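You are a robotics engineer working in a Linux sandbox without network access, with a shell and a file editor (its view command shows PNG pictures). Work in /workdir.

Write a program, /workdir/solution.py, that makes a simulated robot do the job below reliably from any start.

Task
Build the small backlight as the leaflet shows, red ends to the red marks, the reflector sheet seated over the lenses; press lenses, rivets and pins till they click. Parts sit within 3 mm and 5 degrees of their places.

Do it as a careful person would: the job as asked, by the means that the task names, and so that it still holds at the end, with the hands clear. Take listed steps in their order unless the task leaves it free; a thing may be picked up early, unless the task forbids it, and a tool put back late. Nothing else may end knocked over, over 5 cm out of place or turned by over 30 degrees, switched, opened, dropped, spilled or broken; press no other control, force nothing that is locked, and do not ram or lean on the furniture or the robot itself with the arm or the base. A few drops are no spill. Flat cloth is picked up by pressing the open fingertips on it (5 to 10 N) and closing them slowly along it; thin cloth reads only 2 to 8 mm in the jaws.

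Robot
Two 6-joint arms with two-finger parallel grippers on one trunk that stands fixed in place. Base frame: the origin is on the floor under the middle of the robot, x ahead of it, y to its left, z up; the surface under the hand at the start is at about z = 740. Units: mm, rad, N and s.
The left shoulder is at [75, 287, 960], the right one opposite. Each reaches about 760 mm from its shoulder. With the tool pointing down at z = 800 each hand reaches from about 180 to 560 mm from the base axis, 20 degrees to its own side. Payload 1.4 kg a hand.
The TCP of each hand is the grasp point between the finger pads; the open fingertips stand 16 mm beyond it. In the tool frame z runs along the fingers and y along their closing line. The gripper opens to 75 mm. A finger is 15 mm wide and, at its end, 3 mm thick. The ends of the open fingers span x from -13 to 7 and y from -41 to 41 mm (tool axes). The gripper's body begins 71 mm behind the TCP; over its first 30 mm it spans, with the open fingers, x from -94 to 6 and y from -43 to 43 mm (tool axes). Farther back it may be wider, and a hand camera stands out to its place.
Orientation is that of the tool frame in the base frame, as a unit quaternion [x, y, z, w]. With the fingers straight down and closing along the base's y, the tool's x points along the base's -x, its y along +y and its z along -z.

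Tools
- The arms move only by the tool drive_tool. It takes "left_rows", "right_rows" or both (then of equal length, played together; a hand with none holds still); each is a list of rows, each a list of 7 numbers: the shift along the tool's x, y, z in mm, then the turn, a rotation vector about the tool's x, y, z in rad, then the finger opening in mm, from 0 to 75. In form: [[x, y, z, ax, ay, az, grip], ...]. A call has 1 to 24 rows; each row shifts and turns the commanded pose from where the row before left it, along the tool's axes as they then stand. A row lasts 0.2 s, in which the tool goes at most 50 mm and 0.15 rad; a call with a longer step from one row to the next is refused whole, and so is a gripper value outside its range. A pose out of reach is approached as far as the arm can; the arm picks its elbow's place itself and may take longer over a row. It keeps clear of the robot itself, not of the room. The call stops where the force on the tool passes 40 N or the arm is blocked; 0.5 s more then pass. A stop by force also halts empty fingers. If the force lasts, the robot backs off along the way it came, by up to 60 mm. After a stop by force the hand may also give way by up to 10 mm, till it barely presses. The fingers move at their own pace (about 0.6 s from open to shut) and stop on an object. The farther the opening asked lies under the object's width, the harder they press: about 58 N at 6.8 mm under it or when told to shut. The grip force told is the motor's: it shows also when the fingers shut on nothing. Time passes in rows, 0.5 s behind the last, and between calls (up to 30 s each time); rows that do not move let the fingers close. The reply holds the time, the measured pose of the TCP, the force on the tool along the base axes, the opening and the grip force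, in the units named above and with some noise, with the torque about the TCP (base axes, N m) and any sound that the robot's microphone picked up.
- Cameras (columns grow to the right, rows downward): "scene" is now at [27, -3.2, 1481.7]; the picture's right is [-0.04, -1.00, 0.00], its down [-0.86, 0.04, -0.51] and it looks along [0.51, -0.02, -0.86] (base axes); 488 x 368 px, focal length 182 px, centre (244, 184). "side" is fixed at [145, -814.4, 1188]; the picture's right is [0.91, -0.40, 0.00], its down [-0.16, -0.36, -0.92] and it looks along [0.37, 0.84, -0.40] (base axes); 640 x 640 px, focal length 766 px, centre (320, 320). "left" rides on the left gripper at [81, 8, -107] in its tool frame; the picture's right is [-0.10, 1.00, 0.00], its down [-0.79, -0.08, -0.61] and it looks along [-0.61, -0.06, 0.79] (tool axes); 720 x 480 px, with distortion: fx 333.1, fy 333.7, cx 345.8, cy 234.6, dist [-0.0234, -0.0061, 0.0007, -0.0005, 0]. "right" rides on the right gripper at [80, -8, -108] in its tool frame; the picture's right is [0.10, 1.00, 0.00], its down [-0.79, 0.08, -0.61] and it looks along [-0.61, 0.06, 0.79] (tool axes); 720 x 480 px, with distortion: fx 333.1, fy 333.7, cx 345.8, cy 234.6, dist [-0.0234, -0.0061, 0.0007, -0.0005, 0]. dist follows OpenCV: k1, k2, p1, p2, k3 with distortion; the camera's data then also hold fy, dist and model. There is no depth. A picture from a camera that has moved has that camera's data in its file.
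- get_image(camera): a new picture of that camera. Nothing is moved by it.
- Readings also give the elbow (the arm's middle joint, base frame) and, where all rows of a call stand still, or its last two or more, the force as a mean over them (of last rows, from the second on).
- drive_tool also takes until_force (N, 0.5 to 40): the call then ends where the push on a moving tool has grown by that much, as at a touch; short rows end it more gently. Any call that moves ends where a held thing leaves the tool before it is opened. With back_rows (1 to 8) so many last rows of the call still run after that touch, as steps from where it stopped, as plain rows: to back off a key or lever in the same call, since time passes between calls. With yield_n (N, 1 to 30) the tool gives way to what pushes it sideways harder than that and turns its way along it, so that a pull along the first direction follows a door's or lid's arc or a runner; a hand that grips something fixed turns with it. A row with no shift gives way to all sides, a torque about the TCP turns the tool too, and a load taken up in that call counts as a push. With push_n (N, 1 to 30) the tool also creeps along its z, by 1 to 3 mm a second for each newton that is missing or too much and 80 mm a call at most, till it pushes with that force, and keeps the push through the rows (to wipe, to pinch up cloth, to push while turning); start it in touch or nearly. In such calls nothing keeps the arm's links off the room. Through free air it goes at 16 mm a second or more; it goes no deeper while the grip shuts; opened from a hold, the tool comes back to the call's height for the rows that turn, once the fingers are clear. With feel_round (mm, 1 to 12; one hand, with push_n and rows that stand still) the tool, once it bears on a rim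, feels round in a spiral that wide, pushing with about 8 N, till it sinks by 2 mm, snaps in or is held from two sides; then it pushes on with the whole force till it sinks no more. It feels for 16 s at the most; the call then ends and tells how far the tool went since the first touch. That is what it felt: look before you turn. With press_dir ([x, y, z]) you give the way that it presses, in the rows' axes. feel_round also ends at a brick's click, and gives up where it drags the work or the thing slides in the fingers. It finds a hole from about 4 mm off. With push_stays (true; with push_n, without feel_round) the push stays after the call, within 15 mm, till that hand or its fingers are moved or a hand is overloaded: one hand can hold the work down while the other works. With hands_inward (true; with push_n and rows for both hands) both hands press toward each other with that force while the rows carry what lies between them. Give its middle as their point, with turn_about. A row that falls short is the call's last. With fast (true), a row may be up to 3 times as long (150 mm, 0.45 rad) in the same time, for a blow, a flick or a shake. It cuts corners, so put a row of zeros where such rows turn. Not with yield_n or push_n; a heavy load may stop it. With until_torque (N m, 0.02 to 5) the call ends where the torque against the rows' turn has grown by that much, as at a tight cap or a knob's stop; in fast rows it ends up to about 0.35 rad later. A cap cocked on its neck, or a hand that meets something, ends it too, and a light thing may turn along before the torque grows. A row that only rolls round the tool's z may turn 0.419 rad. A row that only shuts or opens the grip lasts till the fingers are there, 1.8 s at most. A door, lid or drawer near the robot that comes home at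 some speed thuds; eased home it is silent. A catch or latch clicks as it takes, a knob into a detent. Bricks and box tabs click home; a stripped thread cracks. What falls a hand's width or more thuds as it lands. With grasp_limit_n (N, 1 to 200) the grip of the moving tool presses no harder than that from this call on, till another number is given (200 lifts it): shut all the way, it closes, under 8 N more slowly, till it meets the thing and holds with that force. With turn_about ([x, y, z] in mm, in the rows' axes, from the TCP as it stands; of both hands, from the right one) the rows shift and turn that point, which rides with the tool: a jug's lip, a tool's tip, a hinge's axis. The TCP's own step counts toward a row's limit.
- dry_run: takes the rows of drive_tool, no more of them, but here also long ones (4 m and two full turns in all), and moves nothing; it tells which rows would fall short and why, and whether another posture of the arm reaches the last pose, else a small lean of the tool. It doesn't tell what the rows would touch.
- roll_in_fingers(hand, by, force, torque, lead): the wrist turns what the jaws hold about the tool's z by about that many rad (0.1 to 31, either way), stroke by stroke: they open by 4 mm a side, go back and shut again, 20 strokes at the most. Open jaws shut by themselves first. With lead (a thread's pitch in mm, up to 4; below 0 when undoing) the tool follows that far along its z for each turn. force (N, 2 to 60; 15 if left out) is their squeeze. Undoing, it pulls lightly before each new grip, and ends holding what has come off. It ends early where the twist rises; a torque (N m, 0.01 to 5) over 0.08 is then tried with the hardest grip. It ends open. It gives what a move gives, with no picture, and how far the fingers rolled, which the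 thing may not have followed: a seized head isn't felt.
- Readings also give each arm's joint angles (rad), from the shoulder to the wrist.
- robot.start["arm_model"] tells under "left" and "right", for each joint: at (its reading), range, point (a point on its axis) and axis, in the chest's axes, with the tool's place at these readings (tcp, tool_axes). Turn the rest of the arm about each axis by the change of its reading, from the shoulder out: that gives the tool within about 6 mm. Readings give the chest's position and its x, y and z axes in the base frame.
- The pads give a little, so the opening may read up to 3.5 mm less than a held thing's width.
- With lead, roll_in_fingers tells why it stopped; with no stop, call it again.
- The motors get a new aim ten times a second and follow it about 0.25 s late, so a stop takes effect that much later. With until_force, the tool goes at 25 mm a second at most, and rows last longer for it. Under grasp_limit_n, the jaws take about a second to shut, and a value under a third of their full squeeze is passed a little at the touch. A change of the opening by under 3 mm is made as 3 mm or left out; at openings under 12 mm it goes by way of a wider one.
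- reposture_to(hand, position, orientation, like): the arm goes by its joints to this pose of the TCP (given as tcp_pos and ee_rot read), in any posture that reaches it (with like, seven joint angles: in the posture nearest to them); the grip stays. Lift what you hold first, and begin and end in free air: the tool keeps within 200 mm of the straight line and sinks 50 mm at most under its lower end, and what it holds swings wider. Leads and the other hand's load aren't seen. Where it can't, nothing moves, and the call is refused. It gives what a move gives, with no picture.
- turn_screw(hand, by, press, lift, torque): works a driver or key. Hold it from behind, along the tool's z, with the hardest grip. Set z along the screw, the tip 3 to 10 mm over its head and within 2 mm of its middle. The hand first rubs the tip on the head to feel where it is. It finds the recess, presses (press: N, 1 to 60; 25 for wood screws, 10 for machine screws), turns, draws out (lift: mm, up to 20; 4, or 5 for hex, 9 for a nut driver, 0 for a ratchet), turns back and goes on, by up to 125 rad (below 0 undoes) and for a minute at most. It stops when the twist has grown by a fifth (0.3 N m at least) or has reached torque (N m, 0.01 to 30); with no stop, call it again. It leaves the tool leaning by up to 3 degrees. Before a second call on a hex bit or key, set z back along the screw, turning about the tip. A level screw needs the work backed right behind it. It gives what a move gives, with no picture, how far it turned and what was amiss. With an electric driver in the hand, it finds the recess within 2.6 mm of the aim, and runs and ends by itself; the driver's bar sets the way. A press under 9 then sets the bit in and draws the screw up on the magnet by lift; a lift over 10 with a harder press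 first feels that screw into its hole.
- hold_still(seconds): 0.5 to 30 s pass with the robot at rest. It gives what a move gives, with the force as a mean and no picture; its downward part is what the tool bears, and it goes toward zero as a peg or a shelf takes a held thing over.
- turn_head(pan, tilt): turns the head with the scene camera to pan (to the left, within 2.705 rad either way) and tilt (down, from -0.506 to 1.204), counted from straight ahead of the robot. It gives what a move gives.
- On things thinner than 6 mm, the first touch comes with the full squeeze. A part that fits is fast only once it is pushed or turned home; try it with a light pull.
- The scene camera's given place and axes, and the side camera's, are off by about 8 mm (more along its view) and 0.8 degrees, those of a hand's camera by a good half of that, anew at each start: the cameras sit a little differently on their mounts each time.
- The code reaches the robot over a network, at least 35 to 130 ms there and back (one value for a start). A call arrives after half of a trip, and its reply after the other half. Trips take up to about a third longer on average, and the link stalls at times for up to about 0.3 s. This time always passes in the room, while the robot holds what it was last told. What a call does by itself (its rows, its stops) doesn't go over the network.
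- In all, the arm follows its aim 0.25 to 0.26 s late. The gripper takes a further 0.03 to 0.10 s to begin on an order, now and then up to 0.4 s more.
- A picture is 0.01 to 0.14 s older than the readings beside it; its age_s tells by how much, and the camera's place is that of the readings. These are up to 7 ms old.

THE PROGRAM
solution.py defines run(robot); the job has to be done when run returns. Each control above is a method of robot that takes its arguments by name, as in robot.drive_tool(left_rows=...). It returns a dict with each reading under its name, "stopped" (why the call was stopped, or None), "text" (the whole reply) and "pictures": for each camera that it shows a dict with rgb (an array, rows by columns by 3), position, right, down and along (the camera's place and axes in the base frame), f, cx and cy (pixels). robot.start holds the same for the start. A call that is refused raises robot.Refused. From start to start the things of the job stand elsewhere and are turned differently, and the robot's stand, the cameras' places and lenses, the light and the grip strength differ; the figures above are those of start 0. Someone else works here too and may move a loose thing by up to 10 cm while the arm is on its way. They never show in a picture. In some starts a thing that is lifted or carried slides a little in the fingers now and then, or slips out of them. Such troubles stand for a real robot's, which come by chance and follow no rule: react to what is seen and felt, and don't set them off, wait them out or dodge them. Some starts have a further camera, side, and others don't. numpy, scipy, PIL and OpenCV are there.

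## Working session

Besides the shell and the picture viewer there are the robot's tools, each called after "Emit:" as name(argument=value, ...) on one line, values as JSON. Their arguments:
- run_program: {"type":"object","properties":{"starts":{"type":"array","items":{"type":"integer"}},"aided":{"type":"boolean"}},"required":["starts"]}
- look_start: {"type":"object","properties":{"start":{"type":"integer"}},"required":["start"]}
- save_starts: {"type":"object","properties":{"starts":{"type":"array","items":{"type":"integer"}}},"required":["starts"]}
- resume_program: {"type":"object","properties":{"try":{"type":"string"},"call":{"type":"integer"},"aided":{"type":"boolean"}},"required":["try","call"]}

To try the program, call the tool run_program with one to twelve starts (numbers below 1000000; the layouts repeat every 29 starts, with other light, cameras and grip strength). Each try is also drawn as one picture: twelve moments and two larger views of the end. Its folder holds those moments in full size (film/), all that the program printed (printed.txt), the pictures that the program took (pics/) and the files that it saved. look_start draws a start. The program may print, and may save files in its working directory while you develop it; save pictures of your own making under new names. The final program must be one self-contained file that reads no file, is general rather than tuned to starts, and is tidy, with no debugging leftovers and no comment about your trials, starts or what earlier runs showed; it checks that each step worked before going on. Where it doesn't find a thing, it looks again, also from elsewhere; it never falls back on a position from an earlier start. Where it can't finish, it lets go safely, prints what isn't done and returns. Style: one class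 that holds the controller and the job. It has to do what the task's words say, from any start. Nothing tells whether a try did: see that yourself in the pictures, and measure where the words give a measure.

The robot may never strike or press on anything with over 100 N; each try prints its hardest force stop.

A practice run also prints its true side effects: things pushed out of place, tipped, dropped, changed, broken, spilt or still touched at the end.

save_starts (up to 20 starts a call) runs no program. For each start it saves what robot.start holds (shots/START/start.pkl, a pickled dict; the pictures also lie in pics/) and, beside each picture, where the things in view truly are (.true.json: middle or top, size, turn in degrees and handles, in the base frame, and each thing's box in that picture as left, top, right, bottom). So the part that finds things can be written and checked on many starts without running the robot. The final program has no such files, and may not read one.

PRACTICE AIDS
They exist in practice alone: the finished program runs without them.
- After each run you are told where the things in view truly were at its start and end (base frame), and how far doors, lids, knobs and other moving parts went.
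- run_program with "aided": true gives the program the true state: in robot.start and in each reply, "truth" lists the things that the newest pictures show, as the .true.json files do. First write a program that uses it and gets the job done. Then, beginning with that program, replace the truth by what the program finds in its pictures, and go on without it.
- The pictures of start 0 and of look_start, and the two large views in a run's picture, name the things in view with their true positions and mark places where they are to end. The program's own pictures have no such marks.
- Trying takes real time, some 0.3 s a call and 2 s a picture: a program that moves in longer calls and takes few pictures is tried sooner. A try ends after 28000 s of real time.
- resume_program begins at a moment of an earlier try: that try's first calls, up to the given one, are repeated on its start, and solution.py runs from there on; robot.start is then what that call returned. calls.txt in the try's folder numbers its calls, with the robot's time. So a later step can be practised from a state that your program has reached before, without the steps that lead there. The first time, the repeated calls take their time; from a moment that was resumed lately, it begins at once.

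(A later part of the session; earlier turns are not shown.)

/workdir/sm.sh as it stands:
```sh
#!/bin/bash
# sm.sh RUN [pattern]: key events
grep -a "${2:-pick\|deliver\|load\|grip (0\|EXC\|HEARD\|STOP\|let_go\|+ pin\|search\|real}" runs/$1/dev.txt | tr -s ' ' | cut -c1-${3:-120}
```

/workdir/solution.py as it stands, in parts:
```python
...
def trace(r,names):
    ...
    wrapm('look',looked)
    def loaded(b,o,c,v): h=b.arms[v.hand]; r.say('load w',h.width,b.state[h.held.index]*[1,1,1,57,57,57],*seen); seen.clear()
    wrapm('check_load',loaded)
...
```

Emit:
run_program(starts=[290,294,308,315,316,317,318,292,297,311,312,303], aided=true)

```text
start 290: the program ran to its end; ended at 794 s after 461 calls; force stops 0; side effects: bl rivet0 is still touched; picture: runs/046_start290/film.png
truly, at the start (base frame, mm): small backlight pan middle [487.0, 126.0, 759.0], turned -87.0 degrees; short backlight strip middle [455.0, -123.0, 765.0], turned 0.0 degrees; short backlight strip middle [455.0, -173.0, 765.0], turned 0.0 degrees; small reflector sheet middle [473.0, 517.0, 753.0], turned 159.0 degrees; clip-on lens middle [310.0, -230.0, 765.0], turned -90.0 degrees; clip-on lens middle [352.0, -230.0, 765.0], turned -90.0 degrees; clip-on lens middle [394.0, -230.0, 765.0], turned -90.0 degrees; clip-on lens middle [436.0, -230.0, 765.0], turned -90.0 degrees; clip-on lens middle [310.0, -280.0, 765.0], turned -90.0 degrees; clip-on lens middle [352.0, -280.0, 765.0], turned -90.0 degrees; clip-on lens middle [394.0, -280.0, 765.0], turned -90.0 degrees; clip-on lens middle [436.0, -280.0, 765.0], turned -90.0 degrees; push rivet middle [641.0, 73.0, 749.0], turned -132.0 degrees; push rivet middle [682.0, -120.0, 749.0], turned 154.0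 degrees; push rivet middle [341.0, -365.0, 749.0], turned 163.0 degrees; push rivet middle [756.0, -175.0, 749.0], turned -159.0 degrees
truly, at the end (base frame, mm): small backlight pan middle [487.0, 126.0, 759.0], turned -86.0 degrees; short backlight strip middle [521.0, 127.0, 751.0], turned -87.0 degrees; short backlight strip middle [453.0, 122.0, 751.0], turned -87.0 degrees; small reflector sheet middle [488.0, 125.0, 765.0], turned 93.0 degrees; clip-on lens middle [523.0, 92.0, 755.0], turned -37.0 degrees; clip-on lens middle [519.0, 162.0, 755.0], turned -36.0 degrees; clip-on lens middle [515.0, 230.0, 755.0], turned -34.0 degrees; clip-on lens middle [527.0, 24.0, 755.0], turned -59.0 degrees; clip-on lens middle [447.0, 225.0, 755.0], turned -27.0 degrees; clip-on lens middle [451.0, 157.0, 755.0], turned -116.0 degrees; clip-on lens middle [455.0, 87.0, 755.0], turned -58.0 degrees; clip-on lens middle [459.0, 19.0, 755.0], turned -55.0 degrees; push rivet middle [542.0, 198.0, 764.0], turned -147.0 degrees; push rivet middle [682.0, -120.0, 749.0], turned 154.0 degrees; push rivet middle [550.0, 59.0, 753.0], turned 149.0 degrees; push rivet middle [756.0, -175.0, 749.0], turned -159.0 degrees
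Traceback (most recent call last):
  File "solution.py", line 1955, in run
    try: _run(r)
         ~~~~^^^
  File "solution.py", line 1861, in run
    builder.build()
    ~~~~~~~~~~~~~^^
  File "solution.py", line 1833, in build
    self.fit_one(kind)
    ~~~~~~~~~~~~^^^^^^
  File "solution.py", line 1950, in fit_one
    try: f(b,kind)
         ~^^^^^^^^
  File "solution.py", line 1918, in g
    try: return f(b,*a,**k)
                ~^^^^^^^^^^
  File "solution.py", line 1820, in fit_one
    self.deliver(self.next_carry(part, seat))
    ~~~~~~~~~~~~^^^^^^^^^^^^^^^^^^^^^^^^^^^^^
  File "solution.py", line 1918, in g
    try: return f(b,*a,**k)
                ~^^^^^^^^^^
  File "solution.py", line 1673, in deliver
    if not self.press_home(hand, tool):
           ~~~~~~~~~~~~~~~^^^^^^^^^^^^
  File "solution.py", line 1918, in g
    try: return f(b,*a,**k)
                ~^^^^^^^^^^
  File "solution.py", line 1708, in press_home
    self.check_load(self.look(hand), knocked=True)
    ~~~~~~~~~~~~~~~^^^^^^^^^^^^^^^^^^^^^^^^^^^^^^^
  File "solution.py", line 1929, in g
    c=before(b,*a,**k); o=f(b,*a,**k); after(b,o,c,*a,**k); return o
                                       ~~~~~^^^^^^^^^^^^^^
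TypeError: trace.<locals>.loaded() got an unexpected keyword argument 'knocked'

start 294: the program ran to its end; ended at 1133 s after 711 calls; force stops 0; side effects: none; picture: runs/046_start294/film.png
truly, at the start (base frame, mm): small backlight pan middle [500.0, 187.0, 759.0], turned -90.0 degrees; short backlight strip middle [514.0, -78.0, 765.0], turned 1.0 degrees; short backlight strip middle [515.0, -128.0, 765.0], turned 1.0 degrees; small reflector sheet middle [508.0, 552.0, 753.0], turned -4.0 degrees; clip-on lens middle [370.0, -187.0, 765.0], turned -89.0 degrees; clip-on lens middle [412.0, -187.0, 765.0], turned -89.0 degrees; clip-on lens middle [454.0, -186.0, 765.0], turned -89.0 degrees; clip-on lens middle [496.0, -185.0, 765.0], turned -89.0 degrees; clip-on lens middle [371.0, -237.0, 765.0], turned -89.0 degrees; clip-on lens middle [413.0, -237.0, 765.0], turned -89.0 degrees; clip-on lens middle [455.0, -236.0, 765.0], turned -89.0 degrees; clip-on lens middle [497.0, -235.0, 765.0], turned -89.0 degrees; push rivet middle [352.0, -8.0, 749.0], turned 53.0 degrees; push rivet middle [464.0, -296.0, 749.0], turned -23.0 degrees; push rivet middle [767.0, -123.0, 749.0], turned -1.0 degrees; push rivet middle [432.0, -30.0, 749.0], turned -83.0 degrees
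truly, at the end (base frame, mm): small backlight pan middle [499.0, 187.0, 759.0], turned -90.0 degrees; short backlight strip middle [534.0, 186.0, 751.0], turned -90.0 degrees; short backlight strip middle [466.0, 186.0, 751.0], turned -90.0 degrees; small reflector sheet middle [498.0, 186.0, 764.0], turned -90.0 degrees; clip-on lens middle [533.0, 83.0, 755.0], turned -60.0 degrees; clip-on lens middle [533.0, 151.0, 755.0], turned -39.0 degrees; clip-on lens middle [534.0, 289.0, 755.0], turned -39.0 degrees; clip-on lens middle [465.0, 83.0, 755.0], turned -60.0 degrees; clip-on lens middle [534.0, 221.0, 755.0], turned -42.0 degrees; clip-on lens middle [466.0, 221.0, 755.0], turned -29.0 degrees; clip-on lens middle [466.0, 289.0, 755.0], turned -61.0 degrees; clip-on lens middle [465.0, 151.0, 755.0], turned -61.0 degrees; push rivet middle [558.0, 115.0, 753.0], turned 83.0 degrees; push rivet middle [440.0, 116.0, 753.0], turned 32.0 degrees; push rivet middle [440.0, 256.0, 753.0], turned 175.0 degrees; push rivet middle [558.0, 255.0, 753.0], turned -44.0 degrees
Setback: the rivet did not come into the jaws
The backlight is built.

start 308: the program ran to its end; ended at 1254 s after 725 calls; force stops 0; side effects: none; picture: runs/046_start308/film.png
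truly, at the start (base frame, mm): small backlight pan middle [480.0, 147.0, 759.0], turned -88.0 degrees; short backlight strip middle [455.0, -123.0, 765.0], turned 0.0 degrees; short backlight strip middle [455.0, -173.0, 765.0], turned 0.0 degrees; small reflector sheet middle [465.0, 480.0, 753.0], turned 2.0 degrees; clip-on lens middle [310.0, -230.0, 765.0], turned -90.0 degrees; clip-on lens middle [352.0, -230.0, 765.0], turned -90.0 degrees; clip-on lens middle [394.0, -230.0, 765.0], turned -90.0 degrees; clip-on lens middle [436.0, -230.0, 765.0], turned -90.0 degrees; clip-on lens middle [310.0, -280.0, 765.0], turned -90.0 degrees; clip-on lens middle [352.0, -280.0, 765.0], turned -90.0 degrees; clip-on lens middle [394.0, -280.0, 765.0], turned -90.0 degrees; clip-on lens middle [436.0, -280.0, 765.0], turned -90.0 degrees; push rivet middle [401.0, -384.0, 749.0], turned 16.0 degrees; push rivet middle [466.0, -334.0, 749.0], turned -109.0 degrees; push rivet middle [731.0, -179.0, 749.0], turned 65.0 degrees; push rivet middle [337.0, -72.0, 749.0], turned -178.0 degrees
truly, at the end (base frame, mm): small backlight pan middle [480.0, 147.0, 759.0], turned -89.0 degrees; short backlight strip middle [514.0, 146.0, 751.0], turned -89.0 degrees; short backlight strip middle [446.0, 144.0, 751.0], turned -89.0 degrees; small reflector sheet middle [481.0, 146.0, 764.0], turned -88.0 degrees; clip-on lens middle [515.0, 111.0, 755.0], turned -49.0 degrees; clip-on lens middle [513.0, 181.0, 755.0], turned -38.0 degrees; clip-on lens middle [511.0, 249.0, 755.0], turned -28.0 degrees; clip-on lens middle [516.0, 43.0, 755.0], turned -60.0 degrees; clip-on lens middle [445.0, 179.0, 755.0], turned -38.0 degrees; clip-on lens middle [444.0, 247.0, 755.0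], turned -30.0 degrees; clip-on lens middle [447.0, 109.0, 755.0], turned -40.0 degrees; clip-on lens middle [448.0, 41.0, 755.0], turned -48.0 degrees; push rivet middle [537.0, 217.0, 753.0], turned 120.0 degrees; push rivet middle [541.0, 77.0, 753.0], turned -70.0 degrees; push rivet middle [423.0, 74.0, 753.0], turned 159.0 degrees; push rivet middle [419.0, 214.0, 753.0], turned 15.0 degrees
Setback: stopped in row 6 (left hand): the held thing left the tool; the commanded pose is now the measured one
Setback: the rivet is not where it was
The backlight is built.

start 315: the program ran to its end; ended at 498 s after 195 calls; force stops 0; side effects: none; picture: runs/046_start315/film.png
truly, at the start (base frame, mm): small backlight pan middle [463.0, 146.0, 759.0], turned -96.0 degrees; short backlight strip middle [455.0, -123.0, 765.0], turned 0.0 degrees; short backlight strip middle [455.0, -173.0, 765.0], turned 0.0 degrees; small reflector sheet middle [455.0, 531.0, 753.0], turned -31.0 degrees; clip-on lens middle [310.0, -230.0, 765.0], turned -90.0 degrees; clip-on lens middle [352.0, -230.0, 765.0], turned -90.0 degrees; clip-on lens middle [394.0, -230.0, 765.0], turned -90.0 degrees; clip-on lens middle [436.0, -230.0, 765.0], turned -90.0 degrees; clip-on lens middle [310.0, -280.0, 765.0], turned -90.0 degrees; clip-on lens middle [352.0, -280.0, 765.0], turned -90.0 degrees; clip-on lens middle [394.0, -280.0, 765.0], turned -90.0 degrees; clip-on lens middle [436.0, -280.0, 765.0], turned -90.0 degrees; push rivet middle [772.0, -183.0, 749.0], turned -41.0 degrees; push rivet middle [677.0, -257.0, 749.0], turned 91.0 degrees; push rivet middle [620.0, -337.0, 749.0], turned 51.0 degrees; push rivet middle [432.0, -78.0,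 749.0], turned 48.0 degrees
truly, at the end (base frame, mm): small backlight pan middle [463.0, 146.0, 759.0], turned -96.0 degrees; short backlight strip middle [523.0, 141.0, 754.0], turned -97.0 degrees; short backlight strip middle [497.0, 141.0, 751.0], turned -95.0 degrees; small reflector sheet middle [455.0, 531.0, 753.0], turned -31.0 degrees; clip-on lens middle [310.0, -230.0, 765.0], turned -90.0 degrees; clip-on lens middle [352.0, -230.0, 765.0], turned -90.0 degrees; clip-on lens middle [394.0, -230.0, 765.0], turned -90.0 degrees; clip-on lens middle [436.0, -230.0, 765.0], turned -90.0 degrees; clip-on lens middle [310.0, -280.0, 765.0], turned -90.0 degrees; clip-on lens middle [352.0, -280.0, 765.0], turned -90.0 degrees; clip-on lens middle [394.0, -280.0, 765.0], turned -90.0 degrees; clip-on lens middle [436.0, -280.0, 765.0], turned -90.0 degrees; push rivet middle [772.0, -183.0, 749.0], turned -41.0 degrees; push rivet middle [677.0, -257.0, 749.0], turned 91.0 degrees; push rivet middle [620.0, -337.0, 749.0], turned 51.0 degrees; push rivet middle [432.0, -78.0, 749.0], turned 48.0 degrees
Setback: the strip is not in its seat
Setback: the strip did not come into the jaws
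Setback: the strip is not to be found
Setback: no hand can bring a strip to its place
Setback: no hand can bring a strip to its place
Setback: no hand can bring a strip to its place
Setback: no hand can bring a strip to its place
Setback: no hand can bring a strip to its place
Stopped because no hand can bring a strip to its place. Not fitted: 1 x strip, 8 x lens, 1 x sheet, 4 x rivet, 4 x pin

start 316: the program ran to its end; ended at 852 s after 480 calls; force stops 0; side effects: bl rivet1 is still touched; picture: runs/046_start316/film.png
truly, at the start (base frame, mm): small backlight pan middle [493.0, 115.0, 759.0], turned 79.0 degrees; short backlight strip middle [454.0, -181.0, 765.0], turned 0.0 degrees; short backlight strip middle [453.0, -231.0, 765.0], turned 0.0 degrees; small reflector sheet middle [518.0, 521.0, 753.0], turned 12.0 degrees; clip-on lens middle [308.0, -287.0, 765.0], turned -90.0 degrees; clip-on lens middle [350.0, -287.0, 765.0], turned -90.0 degrees; clip-on lens middle [392.0, -287.0, 765.0], turned -90.0 degrees; clip-on lens middle [434.0, -288.0, 765.0], turned -90.0 degrees; clip-on lens middle [308.0, -337.0, 765.0], turned -90.0 degrees; clip-on lens middle [350.0, -337.0, 765.0], turned -90.0 degrees; clip-on lens middle [392.0, -337.0, 765.0], turned -90.0 degrees; clip-on lens middle [434.0, -338.0, 765.0], turned -90.0 degrees; push rivet middle [377.0, -452.0, 749.0], turned 157.0 degrees; push rivet middle [293.0, -30.0, 749.0], turned 4.0 degrees; push rivet middle [752.0, -277.0, 749.0], turned 48.0 degrees; push rivet middle [690.0, -252.0, 749.0], turned 96.0 degrees
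truly, at the end (base frame, mm): small backlight pan middle [493.0, 115.0, 759.0], turned 79.0 degrees; short backlight strip middle [527.0, 110.0, 751.0], turned 79.0 degrees; short backlight strip middle [460.0, 123.0, 751.0], turned 79.0 degrees; small reflector sheet middle [493.0, 117.0, 764.0], turned -101.0 degrees; clip-on lens middle [534.0, 144.0, 755.0], turned -30.0 degrees; clip-on lens middle [547.0, 211.0, 755.0], turned -71.0 degrees; clip-on lens middle [454.0, 88.0, 755.0], turned -72.0 degrees; clip-on lens middle [520.0, 75.0, 755.0], turned -40.0 degrees; clip-on lens middle [480.0, 224.0, 755.0], turned 60.0 degrees; clip-on lens middle [467.0, 157.0, 755.0], turned -1.0 degrees; clip-on lens middle [440.0, 22.0, 755.0], turned -41.0 degrees; clip-on lens middle [507.0, 9.0, 755.0], turned -40.0 degrees; push rivet middle [377.0, -452.0, 749.0], turned 157.0 degrees; push rivet middle [536.0, 35.0, 766.0], turned 23.0 degrees; push rivet middle [752.0, -277.0, 749.0], turned 48.0 degrees; push rivet middle [690.0, -252.0, 749.0], turned 96.0 degrees
Traceback (most recent call last):
  File "solution.py", line 1955, in run
    try: _run(r)
         ~~~~^^^
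  File "solution.py", line 1861, in run
    builder.build()
    ~~~~~~~~~~~~~^^
  File "solution.py", line 1833, in build
    self.fit_one(kind)
    ~~~~~~~~~~~~^^^^^^
  File "solution.py", line 1950, in fit_one
    try: f(b,kind)
         ~^^^^^^^^
  File "solution.py", line 1918, in g
    try: return f(b,*a,**k)
                ~^^^^^^^^^^
  File "solution.py", line 1820, in fit_one
    self.deliver(self.next_carry(part, seat))
    ~~~~~~~~~~~~^^^^^^^^^^^^^^^^^^^^^^^^^^^^^
  File "solution.py", line 1918, in g
    try: return f(b,*a,**k)
                ~^^^^^^^^^^
  File "solution.py", line 1673, in deliver
    if not self.press_home(hand, tool):
           ~~~~~~~~~~~~~~~^^^^^^^^^^^^
  File "solution.py", line 1918, in g
    try: return f(b,*a,**k)
                ~^^^^^^^^^^
  File "solution.py", line 1708, in press_home
    self.check_load(self.look(hand), knocked=True)
    ~~~~~~~~~~~~~~~^^^^^^^^^^^^^^^^^^^^^^^^^^^^^^^
  File "solution.py", line 1929, in g
    c=before(b,*a,**k); o=f(b,*a,**k); after(b,o,c,*a,**k); return o
                                       ~~~~~^^^^^^^^^^^^^^
TypeError: trace.<locals>.loaded() got an unexpected keyword argument 'knocked'

start 317: the program ran to its end; ended at 1412 s after 826 calls; force stops 0; side effects: none; picture: runs/046_start317/film.png
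truly, at the start (base frame, mm): small backlight pan middle [404.0, 115.0, 759.0], turned -176.0 degrees; short backlight strip middle [405.0, -123.0, 765.0], turned 0.0 degrees; short backlight strip middle [405.0, -173.0, 765.0], turned 0.0 degrees; small reflector sheet middle [432.0, 434.0, 753.0], turned 23.0 degrees; clip-on lens middle [260.0, -230.0, 765.0], turned -90.0 degrees; clip-on lens middle [302.0, -230.0, 765.0], turned -90.0 degrees; clip-on lens middle [344.0, -230.0, 765.0], turned -90.0 degrees; clip-on lens middle [386.0, -230.0, 765.0], turned -90.0 degrees; clip-on lens middle [260.0, -280.0, 765.0], turned -90.0 degrees; clip-on lens middle [302.0, -280.0, 765.0], turned -90.0 degrees; clip-on lens middle [344.0, -280.0, 765.0], turned -90.0 degrees; clip-on lens middle [386.0, -280.0, 765.0], turned -90.0 degrees; push rivet middle [663.0, -371.0, 749.0], turned 124.0 degrees; push rivet middle [416.0, -45.0, 749.0], turned 97.0 degrees; push rivet middle [426.0, -375.0, 749.0], turned 171.0 degrees; push rivet middle [668.0, -279.0, 749.0], turned -165.0 degrees
truly, at the end (base frame, mm): small backlight pan middle [404.0, 116.0, 759.0], turned -176.0 degrees; short backlight strip middle [405.0, 82.0, 751.0], turned -176.0 degrees; short backlight strip middle [401.0, 149.0, 751.0], turned -176.0 degrees; small reflector sheet middle [403.0, 117.0, 764.0], turned 4.0 degrees; clip-on lens middle [508.0, 89.0, 755.0], turned -45.0 degrees; clip-on lens middle [503.0, 157.0, 755.0], turned -46.0 degrees; clip-on lens middle [370.0, 79.0, 755.0], turned -36.0 degrees; clip-on lens middle [440.0, 84.0, 755.0], turned -47.0 degrees; clip-on lens middle [298.0, 141.0, 755.0], turned -66.0 degrees; clip-on lens middle [302.0, 75.0, 755.0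], turned -36.0 degrees; clip-on lens middle [366.0, 146.0, 755.0], turned -45.0 degrees; clip-on lens middle [436.0, 152.0, 755.0], turned 14.0 degrees; push rivet middle [337.0, 51.0, 753.0], turned 158.0 degrees; push rivet middle [329.0, 169.0, 753.0], turned -162.0 degrees; push rivet middle [468.0, 179.0, 753.0], turned -112.0 degrees; support pin middle [472.0, 120.0, 761.0], turned -170.0 degrees
Setback: stopped in row 12 (right hand): the held thing left the tool; the commanded pose is now the measured one
Setback: a strip does not get to its place
Setback: the strip did not come into the jaws
The backlight is built.

start 318: the program ran to its end; ended at 1213 s after 715 calls; force stops 0; side effects: none; picture: runs/046_start318/film.png
truly, at the start (base frame, mm): small backlight pan middle [477.0, 230.0, 759.0], turned -90.0 degrees; short backlight strip middle [455.0, -23.0, 765.0], turned 0.0 degrees; short backlight strip middle [455.0, -73.0, 765.0], turned 0.0 degrees; small reflector sheet middle [488.0, 633.0, 753.0], turned 21.0 degrees; clip-on lens middle [310.0, -130.0, 765.0], turned -90.0 degrees; clip-on lens middle [352.0, -130.0, 765.0], turned -90.0 degrees; clip-on lens middle [394.0, -130.0, 765.0], turned -90.0 degrees; clip-on lens middle [436.0, -130.0, 765.0], turned -90.0 degrees; clip-on lens middle [310.0, -180.0, 765.0], turned -90.0 degrees; clip-on lens middle [352.0, -180.0, 765.0], turned -90.0 degrees; clip-on lens middle [394.0, -180.0, 765.0], turned -90.0 degrees; clip-on lens middle [436.0, -180.0, 765.0], turned -90.0 degrees; push rivet middle [321.0, 146.0, 749.0], turned 170.0 degrees; push rivet middle [564.0, -249.0, 747.0], turned -125.0 degrees; push rivet middle [356.0, -294.0, 749.0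], turned -57.0 degrees; push rivet middle [324.0, 77.0, 749.0], turned 144.0 degrees
truly, at the end (base frame, mm): small backlight pan middle [477.0, 230.0, 759.0], turned -90.0 degrees; short backlight strip middle [511.0, 229.0, 751.0], turned -89.0 degrees; short backlight strip middle [443.0, 228.0, 751.0], turned -89.0 degrees; small reflector sheet middle [477.0, 229.0, 764.0], turned -89.0 degrees; clip-on lens middle [512.0, 126.0, 755.0], turned -49.0 degrees; clip-on lens middle [512.0, 194.0, 755.0], turned -40.0 degrees; clip-on lens middle [511.0, 332.0, 755.0], turned -40.0 degrees; clip-on lens middle [444.0, 193.0, 755.0], turned -41.0 degrees; clip-on lens middle [511.0, 264.0, 755.0], turned -28.0 degrees; clip-on lens middle [445.0, 125.0, 755.0], turned -49.0 degrees; clip-on lens middle [443.0, 263.0, 755.0], turned -29.0 degrees; clip-on lens middle [442.0, 331.0, 755.0], turned -29.0 degrees; push rivet middle [536.0, 299.0, 753.0], turned -161.0 degrees; push rivet middle [418.0, 298.0, 753.0], turned -8.0 degrees; push rivet middle [419.0, 158.0, 753.0], turned 43.0 degrees; push rivet middle [537.0, 159.0, 753.0], turned 175.0 degrees
Setback: the rivet has turned in the fingers
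Setback: stopped in row 7 (right hand): the held thing left the tool; the commanded pose is now the measured one
The backlight is built.

start 292: the program ran to its end; ended at 1002 s after 557 calls; force stops 0; side effects: none; picture: runs/046_start292/film.png
truly, at the start (base frame, mm): small backlight pan middle [488.0, 88.0, 759.0], turned 77.0 degrees; short backlight strip middle [466.0, -178.0, 765.0], turned -1.0 degrees; short backlight strip middle [466.0, -228.0, 765.0], turned -1.0 degrees; small reflector sheet middle [436.0, 425.0, 753.0], turned 180.0 degrees; clip-on lens middle [320.0, -283.0, 765.0], turned -91.0 degrees; clip-on lens middle [362.0, -284.0, 765.0], turned -91.0 degrees; clip-on lens middle [404.0, -284.0, 765.0], turned -91.0 degrees; clip-on lens middle [446.0, -285.0, 765.0], turned -91.0 degrees; clip-on lens middle [320.0, -333.0, 765.0], turned -91.0 degrees; clip-on lens middle [362.0, -334.0, 765.0], turned -91.0 degrees; clip-on lens middle [404.0, -334.0, 765.0], turned -91.0 degrees; clip-on lens middle [446.0, -335.0, 765.0], turned -91.0 degrees; push rivet middle [721.0, -308.0, 749.0], turned -89.0 degrees; push rivet middle [674.0, -403.0, 749.0], turned 33.0 degrees; push rivet middle [762.0, -208.0, 749.0], turned 161.0 degrees; push rivet middle [625.0, -414.0, 747.0], turned 17.0 degrees
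truly, at the end (base frame, mm): small backlight pan middle [488.0, 88.0, 759.0], turned 77.0 degrees; short backlight strip middle [521.0, 82.0, 751.0], turned 77.0 degrees; short backlight strip middle [455.0, 97.0, 751.0], turned 77.0 degrees; small reflector sheet middle [487.0, 91.0, 764.0], turned 77.0 degrees; clip-on lens middle [543.0, 183.0, 755.0], turned -31.0 degrees; clip-on lens middle [463.0, 131.0, 755.0], turned -23.0 degrees; clip-on lens middle [529.0, 116.0, 755.0], turned -11.0 degrees; clip-on lens middle [499.0, -18.0, 755.0], turned -62.0 degrees; clip-on lens middle [478.0, 197.0, 755.0], turned 8.0 degrees; clip-on lens middle [447.0, 63.0, 755.0], turned -43.0 degrees; clip-on lens middle [432.0, -4.0, 755.0], turned -42.0 degrees; clip-on lens middle [513.0, 48.0, 755.0], turned -42.0 degrees; push rivet middle [561.0, 144.0, 753.0], turned -45.0 degrees; push rivet middle [530.0, 8.0, 753.0], turned 61.0 degrees; push rivet middle [751.0, -215.0, 747.0], turned -150.0 degrees; push rivet middle [415.0, 34.0, 753.0], turned 82.0 degrees
Setback: the rivet did not come into the jaws
Setback: no hand can bring a rivet to its place
Setback: no hand can bring a rivet to its place
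Setback: no hand can bring a rivet to its place
Setback: no hand can bring a rivet to its place
Stopped because no hand can bring a rivet to its place. Not fitted: 1 x rivet, 4 x pin

start 297: the program ran to its end; ended at 413 s after 186 calls; force stops 0; side effects: bl lens1 is still touched; picture: runs/046_start297/film.png
truly, at the start (base frame, mm): small backlight pan middle [523.0, 289.0, 759.0], turned -89.0 degrees; short backlight strip middle [505.0, 27.0, 765.0], turned 0.0 degrees; short backlight strip middle [505.0, -23.0, 765.0], turned 0.0 degrees; small reflector sheet middle [506.0, 698.0, 753.0], turned -67.0 degrees; clip-on lens middle [360.0, -80.0, 765.0], turned -90.0 degrees; clip-on lens middle [402.0, -80.0, 765.0], turned -90.0 degrees; clip-on lens middle [444.0, -80.0, 765.0], turned -90.0 degrees; clip-on lens middle [486.0, -80.0, 765.0], turned -90.0 degrees; clip-on lens middle [360.0, -130.0, 765.0], turned -90.0 degrees; clip-on lens middle [402.0, -130.0, 765.0], turned -90.0 degrees; clip-on lens middle [444.0, -130.0, 765.0], turned -90.0 degrees; clip-on lens middle [486.0, -130.0, 765.0], turned -90.0 degrees; push rivet middle [456.0, -219.0, 749.0], turned -152.0 degrees; push rivet middle [762.0, -116.0, 749.0], turned 11.0 degrees; push rivet middle [661.0, 273.0, 749.0], turned -129.0 degrees; push rivet middle [532.0, 73.0, 749.0], turned 114.0 degrees
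truly, at the end (base frame, mm): small backlight pan middle [523.0, 289.0, 759.0], turned -89.0 degrees; short backlight strip middle [557.0, 287.0, 751.0], turned -89.0 degrees; short backlight strip middle [489.0, 287.0, 751.0], turned -89.0 degrees; small reflector sheet middle [506.0, 698.0, 753.0], turned -67.0 degrees; clip-on lens middle [559.0, 185.0, 755.0], turned -49.0 degrees; clip-on lens middle [559.0, 390.0, 761.0], turned -31.0 degrees; clip-on lens middle [444.0, -80.0, 765.0], turned -90.0 degrees; clip-on lens middle [486.0, -80.0, 765.0], turned -90.0 degrees; clip-on lens middle [360.0, -130.0, 765.0], turned -90.0 degrees; clip-on lens middle [402.0, -130.0, 765.0], turned -90.0 degrees; clip-on lens middle [444.0, -130.0, 765.0], turned -90.0 degrees; clip-on lens middle [486.0, -130.0, 765.0], turned -90.0 degrees; push rivet middle [456.0, -219.0, 749.0], turned -152.0 degrees; push rivet middle [762.0, -116.0, 749.0], turned 11.0 degrees; push rivet middle [661.0, 273.0, 749.0], turned -129.0 degrees; push rivet middle [532.0, 73.0, 749.0], turned 114.0 degrees
Traceback (most recent call last):
  File "solution.py", line 1955, in run
    try: _run(r)
         ~~~~^^^
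  File "solution.py", line 1861, in run
    builder.build()
    ~~~~~~~~~~~~~^^
  File "solution.py", line 1833, in build
    self.fit_one(kind)
    ~~~~~~~~~~~~^^^^^^
  File "solution.py", line 1950, in fit_one
    try: f(b,kind)
         ~^^^^^^^^
  File "solution.py", line 1918, in g
    try: return f(b,*a,**k)
                ~^^^^^^^^^^
  File "solution.py", line 1820, in fit_one
    self.deliver(self.next_carry(part, seat))
    ~~~~~~~~~~~~^^^^^^^^^^^^^^^^^^^^^^^^^^^^^
  File "solution.py", line 1918, in g
    try: return f(b,*a,**k)
                ~^^^^^^^^^^
  File "solution.py", line 1673, in deliver
    if not self.press_home(hand, tool):
           ~~~~~~~~~~~~~~~^^^^^^^^^^^^
  File "solution.py", line 1918, in g
    try: return f(b,*a,**k)
                ~^^^^^^^^^^
  File "solution.py", line 1708, in press_home
    self.check_load(self.look(hand), knocked=True)
    ~~~~~~~~~~~~~~~^^^^^^^^^^^^^^^^^^^^^^^^^^^^^^^
  File "solution.py", line 1929, in g
    c=before(b,*a,**k); o=f(b,*a,**k); after(b,o,c,*a,**k); return o
                                       ~~~~~^^^^^^^^^^^^^^
TypeError: trace.<locals>.loaded() got an unexpected keyword argument 'knocked'

start 311: the program ran to its end; ended at 981 s after 627 calls; force stops 0; side effects: bl pin3 is still touched; picture: runs/046_start311/film.png
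truly, at the start (base frame, mm): small backlight pan middle [530.0, 281.0, 759.0], turned -90.0 degrees; short backlight strip middle [505.0, 27.0, 765.0], turned 0.0 degrees; short backlight strip middle [505.0, -23.0, 765.0], turned 0.0 degrees; small reflector sheet middle [480.0, 682.0, 753.0], turned -106.0 degrees; clip-on lens middle [360.0, -80.0, 765.0], turned -90.0 degrees; clip-on lens middle [402.0, -80.0, 765.0], turned -90.0 degrees; clip-on lens middle [444.0, -80.0, 765.0], turned -90.0 degrees; clip-on lens middle [486.0, -80.0, 765.0], turned -90.0 degrees; clip-on lens middle [360.0, -130.0, 765.0], turned -90.0 degrees; clip-on lens middle [402.0, -130.0, 765.0], turned -90.0 degrees; clip-on lens middle [444.0, -130.0, 765.0], turned -90.0 degrees; clip-on lens middle [486.0, -130.0, 765.0], turned -90.0 degrees; push rivet middle [754.0, -107.0, 749.0], turned 164.0 degrees; push rivet middle [328.0, -54.0, 749.0], turned 179.0 degrees; push rivet middle [377.0, 117.0, 749.0], turned 156.0 degrees; push rivet middle [468.0, -185.0, 749.0], turned -153.0 degrees
truly, at the end (base frame, mm): small backlight pan middle [523.0, 279.0, 761.0], turned -88.0 degrees; short backlight strip middle [557.0, 280.0, 752.0], turned -87.0 degrees; short backlight strip middle [489.0, 276.0, 752.0], turned -88.0 degrees; small reflector sheet middle [522.0, 277.0, 766.0], turned -88.0 degrees; clip-on lens middle [561.0, 177.0, 756.0], turned -59.0 degrees; clip-on lens middle [552.0, 383.0, 758.0], turned -27.0 degrees; clip-on lens middle [555.0, 315.0, 757.0], turned -37.0 degrees; clip-on lens middle [484.0, 379.0, 758.0], turned -48.0 degrees; clip-on lens middle [558.0, 245.0, 757.0], turned -27.0 degrees; clip-on lens middle [493.0, 173.0, 756.0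], turned -58.0 degrees; clip-on lens middle [490.0, 241.0, 757.0], turned -39.0 degrees; clip-on lens middle [487.0, 311.0, 757.0], turned -37.0 degrees; push rivet middle [461.0, 345.0, 755.0], turned -176.0 degrees; push rivet middle [585.0, 211.0, 753.0], turned -146.0 degrees; push rivet middle [579.0, 350.0, 755.0], turned -166.0 degrees; push rivet middle [467.0, 205.0, 753.0], turned -180.0 degrees
Setback: the rivet is not where it was
Traceback (most recent call last):
  File "solution.py", line 1955, in run
    try: _run(r)
         ~~~~^^^
  File "solution.py", line 1861, in run
    builder.build()
    ~~~~~~~~~~~~~^^
  File "solution.py", line 1833, in build
    self.fit_one(kind)
    ~~~~~~~~~~~~^^^^^^
  File "solution.py", line 1950, in fit_one
    try: f(b,kind)
         ~^^^^^^^^
  File "solution.py", line 1918, in g
    try: return f(b,*a,**k)
                ~^^^^^^^^^^
  File "solution.py", line 1820, in fit_one
    self.deliver(self.next_carry(part, seat))
    ~~~~~~~~~~~~^^^^^^^^^^^^^^^^^^^^^^^^^^^^^
  File "solution.py", line 1918, in g
    try: return f(b,*a,**k)
                ~^^^^^^^^^^
  File "solution.py", line 1673, in deliver
    if not self.press_home(hand, tool):
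           ~~~~~~~~~~~~~~~^^^^^^^^^^^^
  File "solution.py", line 1918, in g
    try: return f(b,*a,**k)
                ~^^^^^^^^^^
  File "solution.py", line 1708, in press_home
    self.check_load(self.look(hand), knocked=True)
    ~~~~~~~~~~~~~~~^^^^^^^^^^^^^^^^^^^^^^^^^^^^^^^
  File "solution.py", line 1929, in g
    c=before(b,*a,**k); o=f(b,*a,**k); after(b,o,c,*a,**k); return o
                                       ~~~~~^^^^^^^^^^^^^^
TypeError: trace.<locals>.loaded() got an unexpected keyword argument 'knocked'

start 312: the program ran to its end; ended at 1180 s after 710 calls; force stops 0; side effects: none; picture: runs/046_start312/film.png
truly, at the start (base frame, mm): small backlight pan middle [522.0, 158.0, 759.0], turned -84.0 degrees; short backlight strip middle [505.0, -123.0, 765.0], turned 0.0 degrees; short backlight strip middle [505.0, -173.0, 765.0], turned 0.0 degrees; small reflector sheet middle [580.0, 540.0, 753.0], turned 20.0 degrees; clip-on lens middle [360.0, -230.0, 765.0], turned -90.0 degrees; clip-on lens middle [402.0, -230.0, 765.0], turned -90.0 degrees; clip-on lens middle [444.0, -230.0, 765.0], turned -90.0 degrees; clip-on lens middle [486.0, -230.0, 765.0], turned -90.0 degrees; clip-on lens middle [360.0, -280.0, 765.0], turned -90.0 degrees; clip-on lens middle [402.0, -280.0, 765.0], turned -90.0 degrees; clip-on lens middle [444.0, -280.0, 765.0], turned -90.0 degrees; clip-on lens middle [486.0, -280.0, 765.0], turned -90.0 degrees; push rivet middle [351.0, 18.0, 749.0], turned -30.0 degrees; push rivet middle [315.0, -172.0, 749.0], turned 100.0 degrees; push rivet middle [471.0, -428.0, 749.0], turned 49.0 degrees; push rivet middle [715.0, -166.0, 747.0], turned -131.0 degrees
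truly, at the end (base frame, mm): small backlight pan middle [522.0, 158.0, 759.0], turned -84.0 degrees; short backlight strip middle [556.0, 160.0, 751.0], turned -84.0 degrees; short backlight strip middle [488.0, 153.0, 751.0], turned -84.0 degrees; small reflector sheet middle [521.0, 157.0, 764.0], turned -84.0 degrees; clip-on lens middle [566.0, 58.0, 755.0], turned -54.0 degrees; clip-on lens middle [559.0, 126.0, 755.0], turned -44.0 degrees; clip-on lens middle [546.0, 263.0, 755.0], turned -65.0 degrees; clip-on lens middle [498.0, 51.0, 755.0], turned -75.0 degrees; clip-on lens middle [552.0, 195.0, 755.0], turned -53.0 degrees; clip-on lens middle [478.0, 256.0, 755.0], turned -34.0 degrees; clip-on lens middle [485.0, 188.0, 755.0], turned -26.0 degrees; clip-on lens middle [492.0, 118.0, 755.0], turned -55.0 degrees; push rivet middle [587.0, 93.0, 753.0], turned -6.0 degrees; push rivet middle [574.0, 232.0, 753.0], turned 158.0 degrees; push rivet middle [470.0, 81.0, 753.0], turned 106.0 degrees; push rivet middle [456.0, 221.0, 753.0], turned 19.0 degrees
The backlight is built.

start 303: the program ran to its end; ended at 863 s after 497 calls; force stops 0; side effects: bl rivet1 is still touched; picture: runs/046_start303/film.png
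truly, at the start (base frame, mm): small backlight pan middle [442.0, 201.0, 759.0], turned 90.0 degrees; short backlight strip middle [505.0, -123.0, 765.0], turned 0.0 degrees; short backlight strip middle [505.0, -173.0, 765.0], turned 0.0 degrees; small reflector sheet middle [495.0, 532.0, 753.0], turned -1.0 degrees; clip-on lens middle [360.0, -230.0, 765.0], turned -90.0 degrees; clip-on lens middle [402.0, -230.0, 765.0], turned -90.0 degrees; clip-on lens middle [444.0, -230.0, 765.0], turned -90.0 degrees; clip-on lens middle [486.0, -230.0, 765.0], turned -90.0 degrees; clip-on lens middle [360.0, -280.0, 765.0], turned -90.0 degrees; clip-on lens middle [402.0, -280.0, 765.0], turned -90.0 degrees; clip-on lens middle [444.0, -280.0, 765.0], turned -90.0 degrees; clip-on lens middle [486.0, -280.0, 765.0], turned -90.0 degrees; push rivet middle [437.0, -30.0, 749.0], turned -35.0 degrees; push rivet middle [604.0, 81.0, 749.0], turned 172.0 degrees; push rivet middle [646.0, -63.0, 749.0], turned -88.0 degrees; push rivet middle [394.0, -33.0, 749.0], turned -103.0 degrees
truly, at the end (base frame, mm): small backlight pan middle [442.0, 201.0, 759.0], turned 90.0 degrees; short backlight strip middle [476.0, 203.0, 751.0], turned 90.0 degrees; short backlight strip middle [408.0, 202.0, 751.0], turned 90.0 degrees; small reflector sheet middle [442.0, 202.0, 765.0], turned -89.0 degrees; clip-on lens middle [476.0, 168.0, 755.0], turned -41.0 degrees; clip-on lens middle [476.0, 238.0, 755.0], turned -21.0 degrees; clip-on lens middle [408.0, 167.0, 755.0], turned -60.0 degrees; clip-on lens middle [476.0, 100.0, 755.0], turned -40.0 degrees; clip-on lens middle [476.0, 306.0, 755.0], turned 0.0 degrees; clip-on lens middle [408.0, 305.0, 755.0], turned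 -79.0 degrees; clip-on lens middle [408.0, 237.0, 755.0], turned -81.0 degrees; clip-on lens middle [408.0, 99.0, 755.0], turned -49.0 degrees; push rivet middle [501.0, 273.0, 753.0], turned 10.0 degrees; push rivet middle [383.0, 131.0, 765.0], turned 176.0 degrees; push rivet middle [646.0, -63.0, 749.0], turned -88.0 degrees; push rivet middle [501.0, 133.0, 753.0], turned -87.0 degrees
Traceback (most recent call last):
  File "solution.py", line 1955, in run
    try: _run(r)
         ~~~~^^^
  File "solution.py", line 1861, in run
    builder.build()
    ~~~~~~~~~~~~~^^
  File "solution.py", line 1833, in build
    self.fit_one(kind)
    ~~~~~~~~~~~~^^^^^^
  File "solution.py", line 1950, in fit_one
    try: f(b,kind)
         ~^^^^^^^^
  File "solution.py", line 1918, in g
    try: return f(b,*a,**k)
                ~^^^^^^^^^^
  File "solution.py", line 1820, in fit_one
    self.deliver(self.next_carry(part, seat))
    ~~~~~~~~~~~~^^^^^^^^^^^^^^^^^^^^^^^^^^^^^
  File "solution.py", line 1918, in g
    try: return f(b,*a,**k)
                ~^^^^^^^^^^
  File "solution.py", line 1673, in deliver
    if not self.press_home(hand, tool):
           ~~~~~~~~~~~~~~~^^^^^^^^^^^^
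  File "solution.py", line 1918, in g
    try: return f(b,*a,**k)
                ~^^^^^^^^^^
  File "solution.py", line 1708, in press_home
    self.check_load(self.look(hand), knocked=True)
    ~~~~~~~~~~~~~~~^^^^^^^^^^^^^^^^^^^^^^^^^^^^^^^
  File "solution.py", line 1929, in g
    c=before(b,*a,**k); o=f(b,*a,**k); after(b,o,c,*a,**k); return o
                                       ~~~~~^^^^^^^^^^^^^^
TypeError: trace.<locals>.loaded() got an unexpected keyword argument 'knocked'
```

```bash
cd /workdir; sed -i 's/def loaded(b,o,c,v):/def loaded(b,o,c,v,**k):/' devlib.py; for r in runs/046_*; do echo $r snaps $(grep -ac "HEARD snap" $r/dev.txt); ./sm.sh $(basename $r) "EXC\|HEARD [^s]\|STOP\|real" 110; done; cat dv.sh; cat shs.sh
```

```text
runs/046_start290 snaps 9
[461 794s] EXC TypeError("trace.<locals>.loaded() got an unexpected keyword argument 'knocked'")
[461 794s] real 1547 cpu 135
runs/046_start292 snaps 11
[532 896s] EXC RuntimeError('the rivet did not come into the jaws')
[544 923s] EXC RuntimeError('no hand can bring a rivet to its place')
[548 947s] EXC RuntimeError('no hand can bring a rivet to its place')
[552 966s] EXC RuntimeError('no hand can bring a rivet to its place')
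[556 987s] EXC RuntimeError('no hand can bring a rivet to its place')
[557 1002s] real 1929 cpu 218
runs/046_start294 snaps 16
[507 811s] EXC RuntimeError('the rivet did not come into the jaws')
[711 1133s] real 2264 cpu 206
runs/046_start297 snaps 1
[186 412s] EXC TypeError("trace.<locals>.loaded() got an unexpected keyword argument 'knocked'")
[186 412s] real 1058 cpu 136
runs/046_start303 snaps 10
[497 863s] EXC TypeError("trace.<locals>.loaded() got an unexpected keyword argument 'knocked'")
[497 863s] real 1836 cpu 182
runs/046_start308 snaps 16
[94 251s] STOPPED stopped in row 6 (left hand): the held thing left the tool; the commanded pose is now the me
[95 251s] EXC RuntimeError('stopped in row 6 (left hand): the held thing left the tool; the commanded pose is 
[458 795s] EXC RuntimeError('the rivet is not where it was')
[725 1254s] real 2382 cpu 246
runs/046_start311 snaps 13
[525 822s] EXC RuntimeError('the rivet is not where it was')
[627 981s] EXC TypeError("trace.<locals>.loaded() got an unexpected keyword argument 'knocked'")
[627 981s] real 2089 cpu 186
runs/046_start312 snaps 16
[710 1180s] real 2365 cpu 211
runs/046_start315 snaps 0
[99 278s] EXC RuntimeError('the strip is not in its seat')
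[108 302s] EXC RuntimeError('the strip did not come into the jaws')
[158 418s] EXC RuntimeError('the strip is not to be found')
[190 480s] EXC RuntimeError('no hand can bring a strip to its place')
[192 486s] EXC RuntimeError('no hand can bring a strip to its place')
[193 486s] EXC RuntimeError('no hand can bring a strip to its place')
[194 486s] EXC RuntimeError('no hand can bring a strip to its place')
[195 486s] EXC RuntimeError('no hand can bring a strip to its place')
[195 486s] real 1026 cpu 157
runs/046_start316 snaps 8
[480 851s] EXC TypeError("trace.<locals>.loaded() got an unexpected keyword argument 'knocked'")
[480 851s] real 1666 cpu 155
runs/046_start317 snaps 16
[72 215s] STOPPED stopped in row 12 (right hand): the held thing left the tool; the commanded pose is now the 
[73 215s] EXC RuntimeError('stopped in row 12 (right hand): the held thing left the tool; the commanded pose i
[217 438s] EXC RuntimeError('a strip does not get to its place')
[255 505s] EXC RuntimeError('the strip did not come into the jaws')
[826 1412s] real 2665 cpu 275
runs/046_start318 snaps 16
[486 810s] EXC RuntimeError('the rivet has turned in the fingers')
[531 906s] STOPPED stopped in row 7 (right hand): the held thing left the tool; the commanded pose is now the 
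[532 906s] EXC RuntimeError('stopped in row 7 (right hand): the held thing left the tool; the commanded pose i
[715 1213s] real 2345 cpu 231
#!/bin/bash
# dv.sh run [from to]: condensed log
if [ -n "$2" ]; then awk -v a=$2 -v b=$3 '{n=substr($1,2)+0} n>=a&&n<=b' runs/$1/dev.txt | sed 's/  */ /g' | cut -c1-${4:-170}; else
grep -E "EXC|HEARD [^s]|STOPPED|Trace|Error|real| \+ [rp]i|forget|give_up" runs/$1/dev.txt | sed 's/  */ /g' | cut -c1-170; fi
#!/bin/bash
# small montage of finger crops
python3 sh.py "$@" -c 230,130,470,290 && python3 -c "
import cv2,numpy as np
a=cv2.imread('tmp/m.png'); t=[a[y:y+480,x:x+720] for y in range(0,a.shape[0],480) for x in range(0,a.shape[1],720)]
while len(t)%3: t.append(t[0]*0)
cv2.imwrite('tmp/m.png',cv2.resize(np.vstack([np.hstack(t[k:k+3]) for k in range(0,len(t),3)]),None,fx=.6,fy=.6,interpolation=cv2.INTER_AREA))"
```

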